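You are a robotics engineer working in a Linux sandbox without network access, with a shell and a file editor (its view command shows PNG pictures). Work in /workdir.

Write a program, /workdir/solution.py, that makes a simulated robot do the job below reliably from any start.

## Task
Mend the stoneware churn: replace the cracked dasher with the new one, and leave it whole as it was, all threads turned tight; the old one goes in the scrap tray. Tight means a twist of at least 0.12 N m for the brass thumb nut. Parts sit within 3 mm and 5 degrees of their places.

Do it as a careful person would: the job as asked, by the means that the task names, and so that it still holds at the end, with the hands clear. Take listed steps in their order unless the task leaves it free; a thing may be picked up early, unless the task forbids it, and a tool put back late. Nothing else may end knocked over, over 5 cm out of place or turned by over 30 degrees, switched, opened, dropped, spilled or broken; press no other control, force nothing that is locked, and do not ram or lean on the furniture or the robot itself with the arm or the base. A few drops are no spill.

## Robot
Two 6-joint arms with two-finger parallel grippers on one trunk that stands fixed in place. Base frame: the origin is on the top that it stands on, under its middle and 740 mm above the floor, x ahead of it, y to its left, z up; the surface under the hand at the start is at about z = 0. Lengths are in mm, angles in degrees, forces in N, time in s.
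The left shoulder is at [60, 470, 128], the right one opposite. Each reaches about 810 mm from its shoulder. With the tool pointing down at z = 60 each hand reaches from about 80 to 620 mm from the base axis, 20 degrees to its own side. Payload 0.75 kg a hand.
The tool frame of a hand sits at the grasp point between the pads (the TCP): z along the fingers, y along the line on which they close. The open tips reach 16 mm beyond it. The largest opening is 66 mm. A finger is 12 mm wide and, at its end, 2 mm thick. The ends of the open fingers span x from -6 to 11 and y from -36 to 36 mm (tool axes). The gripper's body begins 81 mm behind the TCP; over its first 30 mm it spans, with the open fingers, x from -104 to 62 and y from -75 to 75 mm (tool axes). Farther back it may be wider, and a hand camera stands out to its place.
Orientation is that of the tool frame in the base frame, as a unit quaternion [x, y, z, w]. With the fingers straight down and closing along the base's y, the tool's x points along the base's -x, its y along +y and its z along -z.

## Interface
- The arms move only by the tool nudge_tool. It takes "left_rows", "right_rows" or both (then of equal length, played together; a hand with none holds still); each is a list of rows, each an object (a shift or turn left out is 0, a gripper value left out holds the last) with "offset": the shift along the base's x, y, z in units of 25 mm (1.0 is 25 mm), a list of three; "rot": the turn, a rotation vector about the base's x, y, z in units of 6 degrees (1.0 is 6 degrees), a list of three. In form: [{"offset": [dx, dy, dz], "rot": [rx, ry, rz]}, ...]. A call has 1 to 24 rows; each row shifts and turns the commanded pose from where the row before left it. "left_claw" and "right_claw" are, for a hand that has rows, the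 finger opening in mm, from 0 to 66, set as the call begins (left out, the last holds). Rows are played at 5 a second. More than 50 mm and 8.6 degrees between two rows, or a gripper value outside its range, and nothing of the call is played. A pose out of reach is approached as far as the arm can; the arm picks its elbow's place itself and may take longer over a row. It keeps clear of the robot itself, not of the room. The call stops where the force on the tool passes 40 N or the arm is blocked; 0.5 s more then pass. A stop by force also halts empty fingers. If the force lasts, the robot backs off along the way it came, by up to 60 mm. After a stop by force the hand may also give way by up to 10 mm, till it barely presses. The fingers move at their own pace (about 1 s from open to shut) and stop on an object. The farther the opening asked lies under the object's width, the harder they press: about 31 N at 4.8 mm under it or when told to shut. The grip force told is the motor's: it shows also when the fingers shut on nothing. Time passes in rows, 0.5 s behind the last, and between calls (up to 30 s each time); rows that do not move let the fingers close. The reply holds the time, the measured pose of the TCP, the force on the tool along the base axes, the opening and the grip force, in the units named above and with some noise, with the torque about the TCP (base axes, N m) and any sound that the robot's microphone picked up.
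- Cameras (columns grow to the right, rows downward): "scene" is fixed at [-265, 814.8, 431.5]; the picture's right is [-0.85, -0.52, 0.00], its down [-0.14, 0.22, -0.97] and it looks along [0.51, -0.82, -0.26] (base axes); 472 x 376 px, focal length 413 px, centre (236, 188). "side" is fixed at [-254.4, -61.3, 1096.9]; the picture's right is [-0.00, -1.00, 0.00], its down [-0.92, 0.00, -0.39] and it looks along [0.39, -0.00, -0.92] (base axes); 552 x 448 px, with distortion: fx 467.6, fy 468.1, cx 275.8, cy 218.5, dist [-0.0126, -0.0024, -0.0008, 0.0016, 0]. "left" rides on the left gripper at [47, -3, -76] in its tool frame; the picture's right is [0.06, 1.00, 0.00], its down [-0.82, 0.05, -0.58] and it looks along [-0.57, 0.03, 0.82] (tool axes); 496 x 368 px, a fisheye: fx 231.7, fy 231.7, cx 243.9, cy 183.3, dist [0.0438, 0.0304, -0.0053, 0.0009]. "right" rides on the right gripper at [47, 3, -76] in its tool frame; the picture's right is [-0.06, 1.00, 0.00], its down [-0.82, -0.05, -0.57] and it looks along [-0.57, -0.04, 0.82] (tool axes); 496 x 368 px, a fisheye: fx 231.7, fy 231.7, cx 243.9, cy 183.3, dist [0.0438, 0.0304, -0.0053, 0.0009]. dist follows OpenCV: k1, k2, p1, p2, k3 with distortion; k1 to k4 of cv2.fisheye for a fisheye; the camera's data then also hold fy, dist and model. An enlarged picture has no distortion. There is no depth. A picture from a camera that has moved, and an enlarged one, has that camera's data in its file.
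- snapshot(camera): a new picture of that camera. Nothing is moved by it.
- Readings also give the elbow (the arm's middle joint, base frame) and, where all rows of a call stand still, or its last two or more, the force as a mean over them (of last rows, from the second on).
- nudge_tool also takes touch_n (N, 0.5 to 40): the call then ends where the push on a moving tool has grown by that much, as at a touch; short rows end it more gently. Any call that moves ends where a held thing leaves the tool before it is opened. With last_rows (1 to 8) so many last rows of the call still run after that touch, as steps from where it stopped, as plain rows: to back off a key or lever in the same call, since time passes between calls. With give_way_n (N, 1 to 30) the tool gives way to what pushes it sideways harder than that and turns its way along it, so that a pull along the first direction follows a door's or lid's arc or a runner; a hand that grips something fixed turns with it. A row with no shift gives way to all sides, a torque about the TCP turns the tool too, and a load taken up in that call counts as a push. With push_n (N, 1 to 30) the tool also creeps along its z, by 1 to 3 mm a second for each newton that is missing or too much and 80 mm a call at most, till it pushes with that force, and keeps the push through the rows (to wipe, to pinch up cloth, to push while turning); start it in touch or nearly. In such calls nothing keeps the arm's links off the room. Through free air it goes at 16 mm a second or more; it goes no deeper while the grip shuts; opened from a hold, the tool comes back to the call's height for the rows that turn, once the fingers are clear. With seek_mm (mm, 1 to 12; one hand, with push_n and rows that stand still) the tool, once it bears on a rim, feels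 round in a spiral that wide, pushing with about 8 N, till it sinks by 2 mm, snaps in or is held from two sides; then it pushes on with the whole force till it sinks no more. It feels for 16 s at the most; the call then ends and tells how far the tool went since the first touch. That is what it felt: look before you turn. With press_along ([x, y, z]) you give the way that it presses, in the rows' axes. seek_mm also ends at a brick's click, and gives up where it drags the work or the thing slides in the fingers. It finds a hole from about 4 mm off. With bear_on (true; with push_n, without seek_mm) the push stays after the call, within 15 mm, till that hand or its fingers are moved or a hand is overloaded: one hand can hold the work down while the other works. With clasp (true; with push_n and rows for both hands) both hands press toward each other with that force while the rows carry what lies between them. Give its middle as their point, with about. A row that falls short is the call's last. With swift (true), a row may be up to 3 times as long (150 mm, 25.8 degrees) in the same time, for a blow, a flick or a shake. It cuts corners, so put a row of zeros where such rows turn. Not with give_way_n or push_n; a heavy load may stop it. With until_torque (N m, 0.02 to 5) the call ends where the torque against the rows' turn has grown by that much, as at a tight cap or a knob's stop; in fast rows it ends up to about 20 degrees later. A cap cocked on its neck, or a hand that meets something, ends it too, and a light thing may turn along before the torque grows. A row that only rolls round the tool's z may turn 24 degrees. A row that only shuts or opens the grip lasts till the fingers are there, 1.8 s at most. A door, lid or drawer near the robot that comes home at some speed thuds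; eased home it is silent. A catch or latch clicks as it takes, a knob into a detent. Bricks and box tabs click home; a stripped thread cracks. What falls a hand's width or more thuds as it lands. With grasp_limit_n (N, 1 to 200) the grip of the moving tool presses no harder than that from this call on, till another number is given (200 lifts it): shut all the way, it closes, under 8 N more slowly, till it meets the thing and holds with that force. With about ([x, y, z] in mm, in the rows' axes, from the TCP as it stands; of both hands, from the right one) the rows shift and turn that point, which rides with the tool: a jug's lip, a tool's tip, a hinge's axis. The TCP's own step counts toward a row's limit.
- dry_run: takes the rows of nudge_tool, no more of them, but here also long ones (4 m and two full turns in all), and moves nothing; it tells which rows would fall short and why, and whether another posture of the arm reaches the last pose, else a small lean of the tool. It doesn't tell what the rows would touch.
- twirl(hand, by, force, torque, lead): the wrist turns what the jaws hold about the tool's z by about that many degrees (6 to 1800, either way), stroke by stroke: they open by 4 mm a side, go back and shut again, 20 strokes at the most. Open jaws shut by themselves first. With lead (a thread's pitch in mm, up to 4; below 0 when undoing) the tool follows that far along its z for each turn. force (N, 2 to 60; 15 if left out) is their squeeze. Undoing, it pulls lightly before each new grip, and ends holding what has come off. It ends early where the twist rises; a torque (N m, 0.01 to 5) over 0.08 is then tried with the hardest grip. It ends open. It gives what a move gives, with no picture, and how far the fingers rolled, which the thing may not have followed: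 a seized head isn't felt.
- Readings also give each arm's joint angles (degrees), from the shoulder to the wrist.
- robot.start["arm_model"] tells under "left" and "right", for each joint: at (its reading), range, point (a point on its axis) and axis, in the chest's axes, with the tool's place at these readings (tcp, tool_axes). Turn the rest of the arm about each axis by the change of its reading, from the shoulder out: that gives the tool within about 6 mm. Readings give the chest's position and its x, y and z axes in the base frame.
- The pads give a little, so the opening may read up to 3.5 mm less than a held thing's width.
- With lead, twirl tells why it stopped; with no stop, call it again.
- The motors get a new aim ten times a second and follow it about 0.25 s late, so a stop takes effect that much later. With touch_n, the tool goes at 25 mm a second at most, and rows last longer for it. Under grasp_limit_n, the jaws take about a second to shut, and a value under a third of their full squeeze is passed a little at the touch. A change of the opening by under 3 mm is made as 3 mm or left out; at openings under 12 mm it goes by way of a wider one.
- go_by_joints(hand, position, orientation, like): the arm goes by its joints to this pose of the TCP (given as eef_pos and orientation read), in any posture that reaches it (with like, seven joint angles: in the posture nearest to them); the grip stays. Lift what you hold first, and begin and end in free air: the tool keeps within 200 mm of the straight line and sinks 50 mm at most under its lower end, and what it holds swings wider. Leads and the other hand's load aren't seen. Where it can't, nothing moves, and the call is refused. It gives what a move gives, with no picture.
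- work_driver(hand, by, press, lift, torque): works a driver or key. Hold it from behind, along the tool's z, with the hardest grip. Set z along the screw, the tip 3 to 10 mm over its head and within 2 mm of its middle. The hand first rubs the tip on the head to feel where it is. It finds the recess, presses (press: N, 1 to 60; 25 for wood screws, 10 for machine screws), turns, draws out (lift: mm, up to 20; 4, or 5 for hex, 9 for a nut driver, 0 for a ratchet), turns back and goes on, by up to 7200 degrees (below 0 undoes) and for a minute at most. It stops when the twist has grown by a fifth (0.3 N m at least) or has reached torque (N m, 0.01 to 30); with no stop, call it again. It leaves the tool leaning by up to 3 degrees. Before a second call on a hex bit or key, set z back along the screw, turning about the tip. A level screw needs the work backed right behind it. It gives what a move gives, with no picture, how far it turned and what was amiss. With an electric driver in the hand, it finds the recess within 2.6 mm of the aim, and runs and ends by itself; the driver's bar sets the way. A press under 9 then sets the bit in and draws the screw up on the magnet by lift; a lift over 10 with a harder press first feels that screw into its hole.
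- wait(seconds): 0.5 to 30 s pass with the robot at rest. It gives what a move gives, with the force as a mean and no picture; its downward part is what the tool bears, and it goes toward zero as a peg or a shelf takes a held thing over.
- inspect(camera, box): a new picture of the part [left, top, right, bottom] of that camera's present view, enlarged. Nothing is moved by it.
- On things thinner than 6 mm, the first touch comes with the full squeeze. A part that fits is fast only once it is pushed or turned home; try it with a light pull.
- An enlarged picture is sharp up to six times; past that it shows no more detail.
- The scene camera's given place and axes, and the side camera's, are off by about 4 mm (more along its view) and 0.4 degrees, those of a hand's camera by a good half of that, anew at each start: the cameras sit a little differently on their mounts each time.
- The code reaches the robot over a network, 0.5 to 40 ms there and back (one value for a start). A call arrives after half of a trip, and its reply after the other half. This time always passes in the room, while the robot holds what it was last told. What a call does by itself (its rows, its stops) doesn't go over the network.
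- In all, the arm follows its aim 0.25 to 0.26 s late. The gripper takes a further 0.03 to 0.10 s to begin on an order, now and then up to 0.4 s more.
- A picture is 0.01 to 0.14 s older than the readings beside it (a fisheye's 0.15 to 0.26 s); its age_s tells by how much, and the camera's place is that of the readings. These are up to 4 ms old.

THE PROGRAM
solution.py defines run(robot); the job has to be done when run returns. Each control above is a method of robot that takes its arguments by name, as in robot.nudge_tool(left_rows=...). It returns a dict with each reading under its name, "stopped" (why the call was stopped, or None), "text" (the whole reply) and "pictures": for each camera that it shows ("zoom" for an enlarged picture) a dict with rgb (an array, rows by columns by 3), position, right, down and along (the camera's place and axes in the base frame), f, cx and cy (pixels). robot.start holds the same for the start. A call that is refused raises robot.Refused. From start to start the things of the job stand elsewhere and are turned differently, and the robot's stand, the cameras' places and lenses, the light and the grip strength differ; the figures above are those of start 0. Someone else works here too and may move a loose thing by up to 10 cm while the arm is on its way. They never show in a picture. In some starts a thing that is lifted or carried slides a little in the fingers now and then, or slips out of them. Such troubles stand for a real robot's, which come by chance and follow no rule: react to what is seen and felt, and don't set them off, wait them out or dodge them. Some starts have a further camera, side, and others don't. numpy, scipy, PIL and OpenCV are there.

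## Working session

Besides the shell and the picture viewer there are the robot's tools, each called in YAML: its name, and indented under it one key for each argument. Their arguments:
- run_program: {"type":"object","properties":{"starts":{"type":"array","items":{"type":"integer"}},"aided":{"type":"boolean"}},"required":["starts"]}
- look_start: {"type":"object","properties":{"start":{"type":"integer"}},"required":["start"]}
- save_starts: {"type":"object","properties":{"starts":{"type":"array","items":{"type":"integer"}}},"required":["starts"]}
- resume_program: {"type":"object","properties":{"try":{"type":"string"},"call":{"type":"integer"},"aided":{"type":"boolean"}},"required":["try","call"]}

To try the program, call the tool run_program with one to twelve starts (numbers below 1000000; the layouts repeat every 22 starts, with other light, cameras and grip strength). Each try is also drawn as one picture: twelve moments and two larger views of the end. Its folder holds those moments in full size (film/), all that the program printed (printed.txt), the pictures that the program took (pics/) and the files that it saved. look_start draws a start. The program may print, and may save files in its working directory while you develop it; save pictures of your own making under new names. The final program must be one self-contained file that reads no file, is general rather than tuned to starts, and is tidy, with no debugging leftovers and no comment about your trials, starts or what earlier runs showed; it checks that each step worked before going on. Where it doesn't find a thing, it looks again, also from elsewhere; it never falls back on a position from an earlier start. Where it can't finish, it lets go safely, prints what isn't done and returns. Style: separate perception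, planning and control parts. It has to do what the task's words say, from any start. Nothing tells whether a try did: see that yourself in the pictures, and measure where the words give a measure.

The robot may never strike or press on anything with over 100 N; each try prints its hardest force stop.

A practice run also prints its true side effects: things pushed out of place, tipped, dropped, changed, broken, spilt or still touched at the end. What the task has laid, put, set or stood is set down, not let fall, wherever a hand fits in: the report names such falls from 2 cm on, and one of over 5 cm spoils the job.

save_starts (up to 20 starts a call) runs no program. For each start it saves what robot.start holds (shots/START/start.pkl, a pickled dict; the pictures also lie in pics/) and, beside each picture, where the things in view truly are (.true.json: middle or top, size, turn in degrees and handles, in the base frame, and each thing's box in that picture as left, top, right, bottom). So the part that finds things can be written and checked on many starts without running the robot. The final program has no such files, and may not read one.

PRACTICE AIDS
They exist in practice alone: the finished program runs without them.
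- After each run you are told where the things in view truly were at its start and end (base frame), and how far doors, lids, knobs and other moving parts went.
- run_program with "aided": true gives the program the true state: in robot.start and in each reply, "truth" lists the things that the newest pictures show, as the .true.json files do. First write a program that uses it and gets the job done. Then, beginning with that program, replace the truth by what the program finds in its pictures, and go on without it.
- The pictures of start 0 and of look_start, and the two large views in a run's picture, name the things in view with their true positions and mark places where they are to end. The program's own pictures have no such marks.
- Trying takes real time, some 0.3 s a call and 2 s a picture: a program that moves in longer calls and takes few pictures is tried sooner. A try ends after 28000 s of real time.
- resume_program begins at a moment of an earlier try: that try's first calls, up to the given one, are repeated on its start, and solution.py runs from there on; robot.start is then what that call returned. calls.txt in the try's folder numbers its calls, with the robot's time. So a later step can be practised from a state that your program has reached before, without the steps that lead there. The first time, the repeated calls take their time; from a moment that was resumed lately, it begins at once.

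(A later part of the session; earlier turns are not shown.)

```bash
cd /workdir/dev; wc -l src/*; cat src/10_geometry.py src/25_parts.py
```

```text
  128 src/10_geometry.py
  284 src/20_shapes.py
  163 src/25_parts.py
  162 src/30_estimate.py
  286 src/40_scene.py
  261 src/50_plan.py
  195 src/60_control.py
  470 src/70_job.py
 1949 total
"""Replace the cracked dasher of the stoneware churn.

Lengths are in mm and angles in degrees; a pose is a 4 x 4 matrix.
"""
from dataclasses import dataclass
from functools import partial
from itertools import product
from typing import NamedTuple

import cv2
import numpy as np
from scipy.spatial.transform import Rotation

HANDS = ("left", "right")
UP = np.array([0.0, 0.0, 1.0])


class Trouble(Exception):
    """A step that did not work."""


# ============================================================================
# Geometry
# ============================================================================

def frame(place=(0, 0, 0), axes=np.eye(3)):
    T = np.eye(4)
    T[:3, :3], T[:3, 3] = axes, place
    return T


def turn(rotation_vector):
    return cv2.Rodrigues(np.radians(np.asarray(rotation_vector, float)))[0]


def turn_of(axes):
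    return Rotation.from_matrix(axes).as_rotvec(degrees=True)


def upright(x=0.0, y=0.0, z=0.0, yaw=0.0):
    return frame((x, y, z), turn((0, 0, yaw)))


def raised(T, height):
    return upright(z=height) @ T


def inv(T):
    return frame(-T[:3, :3].T @ T[:3, 3], T[:3, :3].T)


def apply(T, points):
    return np.asarray(points, float) @ T[:3, :3].T + T[:3, 3]


def exp6(change):
    return frame(change[:3], turn(change[3:]))


def log6(T):
    return np.r_[T[:3, 3], turn_of(T[:3, :3])]


def norm(v):
    return np.linalg.norm(v, axis=-1)


def unit(v):
    v = np.asarray(v, float)
    return v / (norm(v)[..., None] + 1e-12)


def limited(v, length):
    return v * min(1, length / (norm(v) + 1e-12))


def wrap(angle, period=360.0):
    return (angle + period / 2) % period - period / 2


def bearing(v):
    return np.degrees(np.arctan2(v[1], v[0]))


def yaw_of(T):
    return bearing(T[:2, 0])


def tilt_of(T):
    return np.degrees(np.arccos(np.clip(T[2, 2], -1, 1)))


def nearest_turn(T, like, period):
    """Of the poses that look the same as T, the one most like another."""
    yaw = yaw_of(inv(T) @ like)
    return T @ upright(yaw=yaw - wrap(yaw, period) if period else yaw)


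def pairs(items):
    return zip(items, items[1:])


def ring(radius, count, phase=0.0):
    angles = np.radians(phase + np.arange(count) * 360.0 / count)
    return radius * np.c_[np.cos(angles), np.sin(angles)]


def hexagon(across_flats):
    return ring(across_flats / np.sqrt(3), 6, 30)


def at_height(points, z):
    return np.c_[points, np.full(len(points), z)]


def covariance(*deviations):
    return np.diag(np.square(np.hstack(deviations).astype(float)))


def turning_about(point, doubt):
    """The covariance of a pose, from one whose turns are about some point of the body."""
    lever = np.eye(6)
    lever[:3, 3:] = np.radians(np.cross(np.eye(3), point))
    return lever @ doubt @ lever.T


def rect(x0, x1, y0, y1):
    return np.array([(x0, y0), (x1, y0), (x1, y1), (x0, y1)], float)
# ============================================================================
# Perception: what the things look like. Each has its origin on its axis, at its foot.
# ============================================================================

def fingers(opening):
    shape = Shape()
    for side in (-1, 1):
        inner, root = opening / 2, opening / 2 + 3.5
        tip = [(x, side * y, 16) for x, y in rect(-1.85, 8.2, inner, inner + 1.6)]
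        knuckle = [(x, side * y, -20) for x, y in rect(-14.8, 15.2, root, root + 14.4)]
        shape.wedge(tip, knuckle, [6, 1, 6, 0], [16, 0, 16, 0])
    return shape


def finger_shadow(opening):
    """The fingers with a margin, as things that hide others."""
    shape = Shape()
    for side in (-1, 1):
        inner = opening / 2 - 1.5
        tip = [(x, side * y, 17.5) for x, y in rect(-3.5, 9.5, inner, inner + 5)]
        shape.wedge(tip, [(x, side * y, -60) for x, y in rect(-31, 25, inner, inner + 38)])
        shape.prism(rect(-25, 22, *sorted(side * (inner + np.array([22, 75])))), -75, -38, along=0, up=0)
    return shape


def crock_shape():
    """The board, the crock, and the rod in it with its stud. The board counts most, since it alone shows the turn."""
    shape = Shape().lathe([(0, 15), (65.3, 15), (65.3, 105), (63.5, 106), (58, 106), (57, 105), (57, 25)],
                          count=60, rungs=0, weights=[0, 1, 1, 1, 1])
    shape.solids = []
    for k in range(12):
        shape.add(Shape().prism(rect(57.5, 62.5, -15.4, 15.4), 15, 104.5, along=0, up=0), upright(yaw=30 * k))
    shape.prism(rect(-90, 90, -80, 80), 0, 15.1, along=24, up=0, top=2, bottom=0)
    shape.lathe([(0, 30), (4, 30), (4, 141.6), (3, 142)], count=12, rungs=8, weights=[0, 1])
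    return shape.lathe([(0, 142), (3, 142), (3, 152), (2.1, 153), (0, 153)], count=12, rungs=6, weights=[0, 1, 1])


def dasher_head():
    return Shape().prism(hexagon(17), 99, 111, along=5, bottom=0).lathe([(9, 111), (4.5, 111), (4.5, 100)], count=16)


def dasher_shape():
    shape = dasher_head().lathe([(0, 0), (10, 0), (10, 99), (8, 99)], count=24, rungs=8, weights=[0, 1])
    for k in range(4):
        shape.add(Shape().prism(rect(10, 50, -2.5, 2.5), 0, 60, along=[6, 1, 6, 0], up=[0, 6, 6, 0]), upright(yaw=90 * k))
    return shape


def lid_shape():
    return (Shape().lathe([(0, 6), (66, 6), (66, 14.9), (62.9, 17.9), (23, 17.9)], count=72, rungs=0)
            .lathe([(30, 17.9), (23, 17.9), (23, 27), (22, 28), (12, 28), (12, 0)], count=32, rungs=0, weights=[0.5, 1, 1, 1]))


def crank_shape():
    return (Shape().lathe([(0, 0), (17, 0), (17, 12), (8, 12)], count=36, rungs=3).hole(hexagon(18), 12)
            .prism(rect(14, 65.5, -6.7, 6.7), 0.8, 7.2, along=[8, 2, 8, 0], up=0)
            .lathe([(0, 8.4), (8.9, 8.4), (8.9, 40), (7.4, 42), (0, 42)], at=(56, 0), count=16, rungs=5, weights=[0.5, 1, 1]))


def nut_shape():
    return (Shape().lathe([(0, 0), (13.1, 0), (13.1, 11)], count=24, rungs=2, weights=[0.2])
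            .lathe([(12.58, 0), (12.58, 12), (3.36, 12), (3.36, 0)], count=40, rungs=0, weights=[1, 0.5]))


def tray_shape():
    """Only its outside shows reliably, since it is of bright metal."""
    shape = Shape().prism(rect(-85, 85, -75, 75), 1, 35, along=14, up=0, bottom=0.3)
    shape.solids = []
    for k, (out, side) in enumerate([(85, 75), (75, 85)] * 2):
        shape.add(Shape().prism(rect(out - 3, out, -side, side), 1, 35, along=0, up=0), upright(yaw=90 * k))
    return shape


def leaflet_shape():
    near, far = ([(x, -97, 0), (x, -1, 265), (x, 1, 265), (x, 97, 0)] for x in (-210, 210))
    return Shape().wedge(near, far, [16, 0, 16, 0], [30, 30, 0, 30]).wedge(far, near, [16, 0, 16, 0])


def robot_shape():
    """The mast, and the feet of both arms."""
    shape = Shape().lathe([(0, 0), (48, 0), (48, 70)], rungs=0)
    shape.wedge(at_height(rect(-35, 30, -28, 28), 60), at_height(rect(-230, -150, -28, 28), 600))
    for y in (-470, 470):
        shape.lathe([(0, 0), (105, 0), (105, 25)], at=(60, y), rungs=0).lathe([(0, 0), (65, 0), (65, 150)], at=(60, y), rungs=0)
        shape.prism(rect(-140, 60, y - 55, y + 55), 0, 80, along=0, up=0)
    return shape


def patch(outline, z, inner=0.0):
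    """Points that fill an outline round the origin."""
    return at_height(np.vstack([outline * share for share in np.linspace(inner, 1, 4)]), z)


def border(x, y):
    """Points along a rectangle of these half sizes."""
    corners = rect(-x, x, -y, y)
    return np.vstack([a + spread(12) * (b - a) for a, b in zip(corners, np.roll(corners, -1, 0))])


@dataclass(eq=False)
class Kind:
    shape: Shape
    half: tuple           # half its length and width; a width of 0 stands for a circle
    period: float         # the turn after which it looks about the same; 0 if round
    marks: list           # colours, and level patches of points where they show
    seat: float = 0.0     # height of its foot in the churn
    entry: float = 0.0    # height of its foot where it begins to go over what holds it there
    play: tuple = ()      # how far it may be off there: sideways, in height and in tilt
    grip: float = 0.0     # height over its foot at which the pads hold it
    depth: float = 0.0    # how far that place lies beyond the TCP
    width: float = 0.0    # between the fingers
    opening: float = 0.0
    top: Shape = None     # what shows of it in the churn, if not all
    thin: bool = False    # whether its marks are narrower than a cell of the map

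    def grasp(self, T, axes, aside=2.0):
        """The tool pose with these axes that has the part between its pads, a little aside, where they are wider."""
        return frame(apply(T, self.grip * UP), axes) @ frame((-aside, 0, -self.depth))

    @property
    def radius(self):
        return norm(self.half)

    def distance(self, T, points):
        """How far points on the table lie from the footprint."""
        local = (points - T[:2, 3]) @ T[:2, :2]
        return norm(np.maximum(np.abs(local) - self.half, 0)) if self.half[1] else norm(local) - self.radius


ROD_TOP = 153.0
TRAY_FLOOR = 4.0


def dasher_kind():
    cross = np.vstack([ring(r, 4) for r in range(15, 50, 5)])
    marks = [("not green", at_height(points, z)) for points, z in ((cross, 10), (cross, 55), (ring(4, 4), 80), (ring(4, 4), 105))]
    return Kind(dasher_shape(), (51, 0), 90, marks + [("green", at_height(ring(62, 24), 0))],
                seat=30, entry=ROD_TOP, play=(0.6, 0.3, 0.3), grip=86, width=20, opening=42,
                top=dasher_head(), thin=True)


KINDS = {
    "churn": Kind(crock_shape(), (90, 80), 180, [
        ("wood", patch(border(85, 75), 15, 0.9)), ("not green", patch(ring(60, 24), 106)),
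        ("green", at_height(border(100, 90), 0))]),
    "tray": Kind(tray_shape(), (85, 75), 180, [
        ("grey", patch(border(72, 62), 4)), ("not green", patch(border(80, 70), 35, 0.9)),
        ("green", at_height(border(95, 85), 0))]),
    "leaflet": Kind(leaflet_shape(), (210, 97), 180, [
        *[("not green", patch(border(203, 92 - 0.36 * z), z, 0.7)) for z in (0, 100, 200)],
        ("green", at_height(border(222, 109), 0))]),
    "new dasher": dasher_kind(),
    "old dasher": dasher_kind(),
    "lid": Kind(lid_shape(), (66, 0), 0, [("wood", patch(ring(60, 24), 18)), ("green", at_height(ring(76, 24), 0))],
                seat=100, entry=ROD_TOP, play=(1.5, 0.7, 0.5), grip=24, depth=12.5, width=46, opening=64),
    "crank": Kind(crank_shape(), (66, 0), 360, [
        ("red", patch(ring(14, 12), 12, 0.8)), ("red", at_height(np.c_[np.arange(20, 46, 3), np.zeros(9)], 7)),
        ("green", at_height(border(52, 26) + (25, 0), 0))],
        seat=129, entry=141, play=(0.8, 1, 3), grip=7, depth=13, width=34, opening=50),
    "nut": Kind(nut_shape(), (14, 0), 0, [("wood", patch(ring(9, 8), 12, 0.5)), ("green", at_height(ring(24, 16), 0))],
                seat=142, entry=ROD_TOP, play=(1, 1.5, 1), grip=7, depth=12, width=26, opening=40),
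}
ROBOT = robot_shape()
```

```bash
cd /workdir/dev; cat src/30_estimate.py src/40_scene.py
```

```text
# ============================================================================
# Perception: where the hands and the things truly are
# ============================================================================

class Linkage:
    """The joints of one arm, found in closed form from the pose of its tool."""

    def __init__(self, start, hand):
        model = start["arm_model"][hand]
        chest = frame(start["chest position"], np.array(start["chest axes"], float).T)
        points = apply(chest, list(model["point"]) + [model["tcp"]])
        self.shoulder = points[1]
        self.upper, self.fore, self.hand = norm(np.diff(points[1::2], axis=0))

    def wrist(self, T):
        return T[:3, 3] - self.hand * T[:3, 2]

    def joints(self, T):
        """A point on each joint's axis, and the axes."""
        wrist = self.wrist(T)
        span = wrist - self.shoulder
        length = min(norm(span), self.upper + self.fore - 1)
        across = unit(np.cross(UP, span))
        along = (length ** 2 + self.upper ** 2 - self.fore ** 2) / (2 * length)
        elbow = self.shoulder + along * unit(span) + np.sqrt(self.upper ** 2 - along ** 2) * np.cross(unit(span), across)
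        fore = unit(wrist - elbow)
        return ([self.shoulder, self.shoulder, elbow, wrist, wrist, wrist],
                [UP, across, across, fore, unit(np.cross(fore, T[:3, 2])), T[:3, 2]])

    def angles(self, T):
        """The angles of the joints, each from some zero."""
        points, (_, across, _, fore, hinge, along) = self.joints(T)
        upper = points[2] - points[1]
        turns = (((0, 1, 0), across, UP), (UP, upper, across), (upper, fore, across),
                 (across, hinge, fore), (fore, along, hinge), (hinge, T[:3, 1], along))
        return np.degrees([np.arctan2(np.cross(a, b) @ axis, np.dot(a, b)) for a, b, axis in turns])

    def slack(self, T):
        """The middle and half the width of the range by which an order may lead each joint without moving it."""
        out = norm((self.wrist(T) - self.shoulder)[:2])
        return np.array([[0, (185 - out) / 220, -0.25, 0, 0, 0], [0.25, 0.2 + out / 420, 0.45, 0.3, 0.4, 0]])

    def strain(self, T):
        """How awkward a pose is for the arm; infinite if it is out of range. The sag takes up some reach."""
        span = self.wrist(T) - self.shoulder
        stretch = norm(span + 18 * UP) / (self.upper + self.fore)
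        if stretch > 0.985 or norm(span) < 190 or norm(span[:2]) < 125:
            return np.inf
        _, (_, across, _, fore, hinge, along) = self.joints(T)
        pitch, twist, roll = np.degrees(np.arccos(np.clip([fore @ along, across @ hinge, hinge @ T[:3, 1]], -1, 1)))
        if not 24 < pitch < 120 or twist > 75 or roll > 163:
            return np.inf
        return max(stretch - 0.9, 0) * 12 + twist / 60 + (roll / 180) ** 2

    def bent(self, T, offsets):
        """Where the tool is if the joints are off their readings by these angles."""
        result = np.eye(4)
        for point, axis, offset in zip(*self.joints(T), offsets):
            axes = turn(axis * offset)
            result = result @ frame(point - axes @ point, axes)
        return result @ T


class World:
    """A Kalman filter over the errors of both arms and the poses of the things that stand about.

    Each arm has six joint offsets, a shift of its readings, and the pose of its camera on the tool.
    Each thing has a pose. All are kept as changes to a reference.
    """
    ARM_DOUBT = [1.5, 1.5, 1.5, 2.0, 2.0, 4.0, 1.0, 1.0, 1.0]
    MOUNT_DOUBT = [0.25, 0.25, 0.4, 0.1, 0.1, 0.1]

    def __init__(self, start):
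        self.links = {hand: Linkage(start, hand) for hand in HANDS}
        self.state, self.doubt = np.zeros(0), np.zeros((0, 0))
        self.slots, self.reference = {}, {}

    def enter(self, name, reference, deviations):
        """Add an entry to the filter, or begin it anew."""
        if name not in self.slots:
            self.slots[name] = np.arange(len(deviations)) + len(self.state)
            self.state = np.pad(self.state, (0, len(deviations)))
            self.doubt = np.pad(self.doubt, (0, len(deviations)))
        slot = self.slots[name]
        self.reference[name], self.state[slot] = reference, 0
        self.doubt[slot, :] = self.doubt[:, slot] = 0
        self.doubt[slot, slot] = np.square(deviations)

    def enter_arm(self, hand, mount):
        self.enter(hand, None, self.ARM_DOUBT)
        self.enter(hand + " camera", mount, self.MOUNT_DOUBT)

    def pose(self, name, state=None):
        return self.reference[name] @ exp6((self.state if state is None else state)[self.slots[name]])

    def tool(self, hand, reading, state=None):
        """The true pose of a tool whose pose is read."""
        errors = (self.state if state is None else state)[self.slots[hand]]
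        return frame(errors[6:]) @ self.links[hand].bent(reading, errors[:6])

    def reading_at(self, hand, goal):
        """The pose that is read when the tool truly is at the goal."""
        reading = goal
        for _ in range(4):
            reading = reading @ inv(self.tool(hand, reading)) @ goal
        return reading

    def camera(self, hand, reading, state=None):
        return self.tool(hand, reading, state) @ self.pose(hand + " camera", state)

    def expect(self, hand, reading, name):
        """The pose of a thing in a hand's camera, and its derivative by the state."""
        def relative(state):
            return inv(self.camera(hand, reading, state)) @ self.pose(name, state)

        T = relative(self.state)
        slopes = np.zeros((6, len(self.state)))
        for i in np.concatenate([self.slots[key] for key in (hand, hand + " camera", name)]):
            state = self.state.copy()
            state[i] += SMALL_STEP
            slopes[:, i] = log6(inv(T) @ relative(state)) / SMALL_STEP
        return T, slopes

    def loosen(self, name, deviations):
        slot = self.slots[name][:len(deviations)]
        self.doubt[slot, slot] += np.square(deviations)

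    def learn(self, sight, name, shape, fit, period):
        """Move towards a fit that was made with a loose guess, unless it can't be true."""
        guess, slopes = self.expect(sight.hand, sight.reading, name)
        change = log6(inv(guess) @ nearest_turn(fit.pose, guess, period))
        weight = np.linalg.inv(slopes @ self.doubt @ slopes.T + fit.doubt + model_doubt(shape, guess))
        plausible = change @ weight @ change < 40
        if plausible:
            self.state = self.state + self.doubt @ slopes.T @ weight @ change
        return plausible

    def observe(self, sight, name, shape, blockers):
        """Fit a thing where it is expected and, if its outline matches, learn from it."""
        saved = self.state.copy()
        for final in (False, True):
            guess, slopes = self.expect(sight.hand, sight.reading, name)
            doubt = slopes @ self.doubt @ slopes.T + model_doubt(shape, guess)
            fit = sight.view.fit(shape, guess, doubt, blockers)
            change = log6(inv(guess) @ fit.pose)
            gain = self.doubt @ slopes.T @ np.linalg.inv(doubt)
            self.state = self.state + gain @ change
            if fit.good and (final or norm(change) < 2):
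                self.doubt = self.doubt - gain @ (doubt - fit.doubt) @ gain.T
                return fit
        self.state = saved
        return fit


def model_doubt(shape, T):
    """What the filter leaves unexplained in a pose: most along the line of sight, and for small things."""
    points = shape.edges[:, :3]
    middle, size = points.mean(0), np.sqrt(points.var(0).sum())
    sight = inv(T)[:3, 3] - middle
    doubt = covariance([0.15] * 3, [0.04 + 3 / size] * 3)
    doubt[:3, :3] += np.outer(sight, sight) * (0.1 / size) ** 2
    return turning_about(middle, doubt)
# ============================================================================
# Perception: finding the things, and keeping track of them
# ============================================================================

TABLE_GREEN = np.array([0.77, 1.0, 0.58])
CELL = 5.0
GRID = np.stack(np.meshgrid(np.arange(-400, 720, CELL), np.arange(-750, 755, CELL), indexing="ij"), -1)


class Sight(NamedTuple):
    """A picture from a hand's camera, with the readings of that hand."""
    hand: str
    reading: np.ndarray
    opening: float
    view: View


class Scene:
    """Where all things are. A thing stands on the table, and is in the filter, or rides on the churn or in a hand."""

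    def __init__(self, world):
        self.world = world
        self.standing = []
        self.riding = {}    # name: carrier, and pose on it
        self.loose = set()  # riders that haven't been measured since they were moved
        self.readings = {}  # the newest of each hand
        self.balance = {}   # for each camera, the gains that take out its colour cast
        self.room = self.table = None

    def pose(self, name):
        if name in HANDS:
            return self.world.tool(name, self.readings[name])
        if name in self.riding:
            carrier, offset = self.riding[name]
            return self.pose(carrier) @ offset
        return self.world.pose(name)

    def carrier(self, name):
        return self.riding.get(name, (None,))[0]

    def held(self, hand):
        return next((name for name in self.riding if self.carrier(name) == hand), None)

    def names(self):
        return self.standing + [name for name in self.riding if self.carrier(name) in (*HANDS, *self.standing)]

    def forget(self, name):
        self.riding.pop(name, None)
        self.standing = [other for other in self.standing if other != name]

    def stand(self, name, T, doubt):
        """Note a thing as standing level at about this pose."""
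        self.forget(name)
        self.standing.append(name)
        spin = doubt if KINDS[name].period else 0.01
        self.world.enter(name, upright(*T[:3, 3], yaw_of(T)), [doubt, doubt, 0.2, 0.1, 0.1, spin])

    def ride(self, name, carrier, offset, loose=True):
        self.forget(name)
        self.riding[name] = (carrier, offset)
        (self.loose.add if loose else self.loose.discard)(name)

    def shape(self, name):
        """The shape of a thing with those that ride on it; loose ones only hide it."""
        shape = Shape().add(self.carrier(name) == "churn" and KINDS[name].top or KINDS[name].shape)
        for other, (carrier, offset) in self.riding.items():
            if carrier == name and other in self.loose:
                shape.solids += self.shape(other).placed(offset)
            elif carrier == name:
                shape.add(self.shape(other), offset)
        return shape

    def camera(self, sight):
        return self.world.camera(sight.hand, sight.reading)

    def relative(self, sight, name):
        """The pose of a thing in the camera's frame."""
        if self.carrier(name) == sight.hand:
            return inv(self.world.pose(sight.hand + " camera")) @ self.riding[name][1]
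        return inv(self.camera(sight)) @ self.pose(name)

    def blockers(self, sight, name):
        """What may hide a thing and its riders, in the camera's frame."""
        solids = finger_shadow(sight.opening).placed(inv(self.world.pose(sight.hand + " camera")))
        for other in self.names():
            if name not in (other, self.carrier(other)):
                solids += KINDS[other].shape.placed(self.relative(sight, other))
        return solids + ROBOT.placed(inv(self.camera(sight)))

    def showing(self, sight, name):
        """The points of a thing that should show, in the camera's frame, and their share of its outline."""
        T = self.relative(sight, name)
        points, _, _, seen = sight.view.visible(self.shape(name), T, self.blockers(sight, name))
        return apply(T, points), seen

    def observe(self, sight, name):
        """Check a standing thing in a picture; this also refines its pose and the errors of the arm."""
        self.world.loosen(sight.hand, [0.03] * 6)
        self.world.loosen(name, [0.3, 0.3, 0, 0, 0, 0.3 * bool(KINDS[name].period)])
        return self.world.observe(sight, name, self.shape(name), self.blockers(sight, name)).good

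    def slips(self, name):
        """How a part may be off on its carrier: a covariance, the poses that look nearly alike, and larger slips."""
        kind, (carrier, offset) = KINDS[name], self.riding[name]
        spin = 5 if kind.period else 0.01
        turns = sorted(range(-30, 31, 6), key=abs) if kind.period else [0]
        if carrier == "churn":
            return (covariance(np.repeat(kind.play, (2, 1, 2)), spin), [np.eye(4)],
                    [upright(z=z, yaw=yaw) for z in (0, -3, 3)[:1 if kind.top else 3] for yaw in turns])
        grip, hinge = frame(kind.grip * UP), offset[1, :3]
        return (turning_about(kind.grip * UP, covariance(1.5, 1.5, 2, 3, 3, spin)),
                [upright(yaw=yaw) for yaw in (0, 90)[:2 if kind.period == 90 else 1]],
                [grip @ frame(z * UP, turn(swing * hinge)) @ inv(grip) @ upright(yaw=yaw)
                 for z in (2, -2, -6, -10) for swing in (0, -10, 10) for yaw in turns])

    def measure(self, sight, name):
        """Measure how a part sits on the churn or in the hand. Tells whether it shows."""
        shape, T, blockers = self.shape(name), self.relative(sight, name), self.blockers(sight, name)
        doubt, twins, slips = self.slips(name)

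        def best(guesses):
            fits = []
            for guess in guesses:
                fits.append(sight.view.fit(shape, guess, doubt, blockers))
                if fits[-1].match > 0.85 and fits[-1].seen > 0.9 * fits[0].seen and len(fits) >= len(twins):
                    break
            return max(fits, key=lambda fit: fit.merit)

        fit = best(T @ twin for twin in twins)
        if fit.match < 0.8:
            slipped = best(T @ slip for slip in slips).pose
            other = best(slipped @ twin for twin in twins)
            fit = other if other.merit > fit.merit + 0.06 else fit
        if norm(log6(inv(T) @ fit.pose)) > 3:
            fit = best([fit.pose])
        if fit.match > 0.6:
            carrier, offset = self.riding[name]
            self.ride(name, carrier, offset @ inv(T) @ fit.pose, loose=False)
        return fit.match > 0.6

    def colours(self, sight):
        return sight.view.colours(self.balance[sight.hand])

    def bare_table(self, sight, name):
        """A map of where the picture should show the bare table, if it weren't for a thing."""
        cells, bare = GRID[::2, ::2], self.table[::2, ::2].copy()
        points = apply(inv(self.camera(sight)), at_height(cells[bare], 0))
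        bare[bare] = ~hidden(points, np.zeros(3), self.blockers(sight, name))
        return cv2.resize(cv2.erode(np.float32(bare), np.ones((3, 3))), GRID.shape[1::-1])

    def evidence(self, sight, layer, z=0.0, bare=None):
        """A layer of the picture, as a map at some height; it may be kept to where the bare table lies behind."""
        camera = self.camera(sight)
        points = apply(inv(camera), np.dstack([GRID, np.full(GRID.shape[:2], z)]))
        pixels = np.where(points[..., 2:] > 0, sight.view.pixels(points), -9)
        result = cv2.remap(layer, np.float32(pixels), None, cv2.INTER_LINEAR)
        if bare is not None:
            behind = camera[:2, 3] + (GRID - camera[:2, 3]) * camera[2, 3] / max(camera[2, 3] - z, 1)
            result *= cv2.remap(bare, np.float32((behind - GRID[0, 0])[..., ::-1] / CELL), None, cv2.INTER_LINEAR)
        return result

    def map_table(self, sights):
        """Note the table's colour, how far it reaches, and how much bare room there is round each cell of it."""
        for hand in HANDS:
            samples = np.vstack([sight.view.table_colours() for sight in sights if sight.hand == hand])
            self.balance[hand] = TABLE_GREEN / np.median(samples, 0)
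        green = np.max([self.evidence(sight, self.colours(sight)["green"]) for sight in sights], 0) > 0.5
        self.room = CELL * cv2.distanceTransform(np.uint8(green), cv2.DIST_L2, 5)
        low, high = np.percentile(GRID[self.room > 30], [0.3, 99.7], axis=0)
        self.table = ((GRID > low - 30) & (GRID < high + 30)).all(-1)

    def free_room(self, without=()):
        """For each cell, how far it lies from the robot's feet and from the things that stand about."""
        feet = np.abs(GRID) * (0, 1) + np.maximum(GRID, 60) * (1, 0)
        room = np.minimum(norm(GRID) - 48, np.where(GRID[..., 0] > -150, norm(feet - (60, 470)) - 100, 999))
        for name in self.standing:
            if name not in without:
                room = np.minimum(room, KINDS[name].distance(self.pose(name), GRID))
        return room

    def propose(self, sights, name, count):
        """The standing poses at which the colours of the pictures speak most for a thing."""
        kind, layers = KINDS[name], []
        views = [(sight, self.colours(sight), self.bare_table(sight, name)) for sight in sights]
        room = self.table * self.free_room((name, "tray") if name == "old dasher" else (name,))
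        for colour, points in kind.marks:
            maps = np.array([self.evidence(sight, colours[colour], points[0, 2], bare) for sight, colours, bare in views])
            if colour == "green":
                layers.append(np.where(np.abs(maps).max(0) > 0.5, 2 * np.maximum(maps.max(0), 0), np.float32(1)))
            else:
                maps = np.array([cv2.dilate(layer, np.ones((3, 3))) for layer in maps]) if kind.thin else maps
                layers.append(maps.sum(0) / np.maximum(np.abs(maps).sum(0), 1))
        yaws = np.arange(0, max(kind.period, 1), 5 if name == "leaflet" else 10)
        scores = np.array([sum(gather(layer, apply(upright(yaw=yaw), points)) for layer, (_, points) in zip(layers, kind.marks))
                           for yaw in yaws])
        scores[:, room < 0.2 * kind.radius] = 0
        poses = []
        while len(poses) < count and scores.max() > 0.35 * (len(layers) + 1):
            k, i, j = np.unravel_index(scores.argmax(), scores.shape)
            poses.append(upright(*GRID[i, j], 0, yaws[k]))
            similar = np.abs(wrap(yaws - yaws[k], max(kind.period, 1))) < (50 if kind.period == 90 else 30)
            scores[similar[:, None, None] & (norm(GRID - GRID[i, j]) < 0.4 * kind.radius + 10)] = 0
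        return poses

    def best_fit(self, sight, name, guesses, doubt):
        """The best of the fits that start from some poses; None if too little shows."""
        shape, blockers, to_camera = self.shape(name), self.blockers(sight, name), inv(self.camera(sight))
        fits = [sight.view.fit(shape, to_camera @ T, doubt, blockers) for T in guesses]
        fits = sorted((fit for fit in fits if fit.seen > 0.35), key=lambda fit: -fit.match)[:6]
        fits = [sight.view.fit(shape, fit.pose, doubt / 4, blockers) for fit in fits]
        return max((fit for fit in fits if fit.seen > 0.45), key=lambda fit: fit.match, default=None)

    def detect(self, sight, name):
        """The fit of a thing standing anywhere in a picture, or None. Its place is found first, then its turn."""
        period, places, fit = KINDS[name].period, self.propose([sight], name, 3), None
        doubt = covariance(6, 6, 5, 1.7, 1.7, 6 if period else 0.01)
        for step in ({90: 15, 180: 45}.get(period, 360), 15):
            yaws = range(0, {0: 1, 90: 90}.get(period, 360), step)
            fit = self.best_fit(sight, name, [T @ upright(yaw=yaw) for T in places for yaw in yaws], doubt)
            if fit is None:
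                return None
            places = [self.camera(sight) @ fit.pose]
        return fit if fit.sure else None

    def find_on_churn(self, sight, name):
        """Search a picture for a part on its seat, or caught above it and askew, and note how it sits."""
        kind, churn = KINDS[name], self.pose("churn")
        heights = [kind.seat] if kind.top else np.arange(kind.seat, ROD_TOP, 6)
        guesses = [churn @ upright(z=z, yaw=yaw) @ frame(axes=turn((0, tilt, 0)))
                   for z in heights for tilt in (0, 13, 26) if tilt == 0 or z > kind.seat
                   for yaw in range(0, 360, 20 if kind.period else 60 if tilt else 360)]
        self.ride(name, "churn", upright(z=kind.seat))
        fit = self.best_fit(sight, name, guesses, covariance(2.5, 2.5, 3, 5, 5, 7 if kind.period else 0.01))
        if fit is None or not fit.sure:
            self.forget(name)
            return False
        self.ride(name, "churn", inv(churn) @ self.camera(sight) @ fit.pose)
        return True

    def find(self, sight, name):
        """Search a picture for a thing, wherever it stands, and note its pose."""
        fit = self.detect(sight, name)
        if fit is None:
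            return False
        T = self.camera(sight) @ fit.pose
        if name in self.standing:
            T = nearest_turn(T, self.pose(name), KINDS[name].period)
        place = upright(*T[:2, 3], TRAY_FLOOR * (name != "tray" and self.in_tray(T)), yaw_of(T))
        if name == "tray":   # its sides are too alike to learn the errors of the arm from it
            self.stand(name, place, 5)
            return True
        lesson = (sight, name, self.shape(name), fit, KINDS[name].period)
        if name not in self.standing or not self.world.learn(*lesson):
            self.stand(name, place, 50)
            self.world.learn(*lesson)
        return self.observe(sight, name)

    def spot(self, sight, name):
        """Look for a standing thing in a picture, first where it was."""
        return name in self.standing and name != "tray" and self.observe(sight, name) or self.find(sight, name)

    def in_tray(self, T):
        return "tray" in self.standing and norm((T - self.pose("tray"))[:2, 3]) < 45

    def over_churn(self, T):
        return norm((T - self.pose("churn"))[:2, 3]) < 80

    def height(self, name):
        """How far a part on the churn is above its seat."""
        return self.riding[name][1][2, 3] - KINDS[name].seat

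    def seated(self, name, above=0.0):
        """Whether a part is on the rod, and no higher than this above its seat."""
        if self.carrier(name) != "churn":
            return False
        offset = self.riding[name][1]
        return self.height(name) < above + 2.5 and norm(offset[:2, 3]) < 3 and tilt_of(offset) < 10


def gather(layer, points):
    """For each cell of a map, the map's mean over some points round that cell."""
    cells = np.round(points[:, :2] / CELL).astype(int)
    half = np.abs(cells).max()
    kernel = np.zeros((2 * half + 1,) * 2, np.float32)
    np.add.at(kernel, tuple((cells + half).T), 1 / len(points))
    return cv2.filter2D(layer, -1, kernel, borderType=cv2.BORDER_CONSTANT)
```

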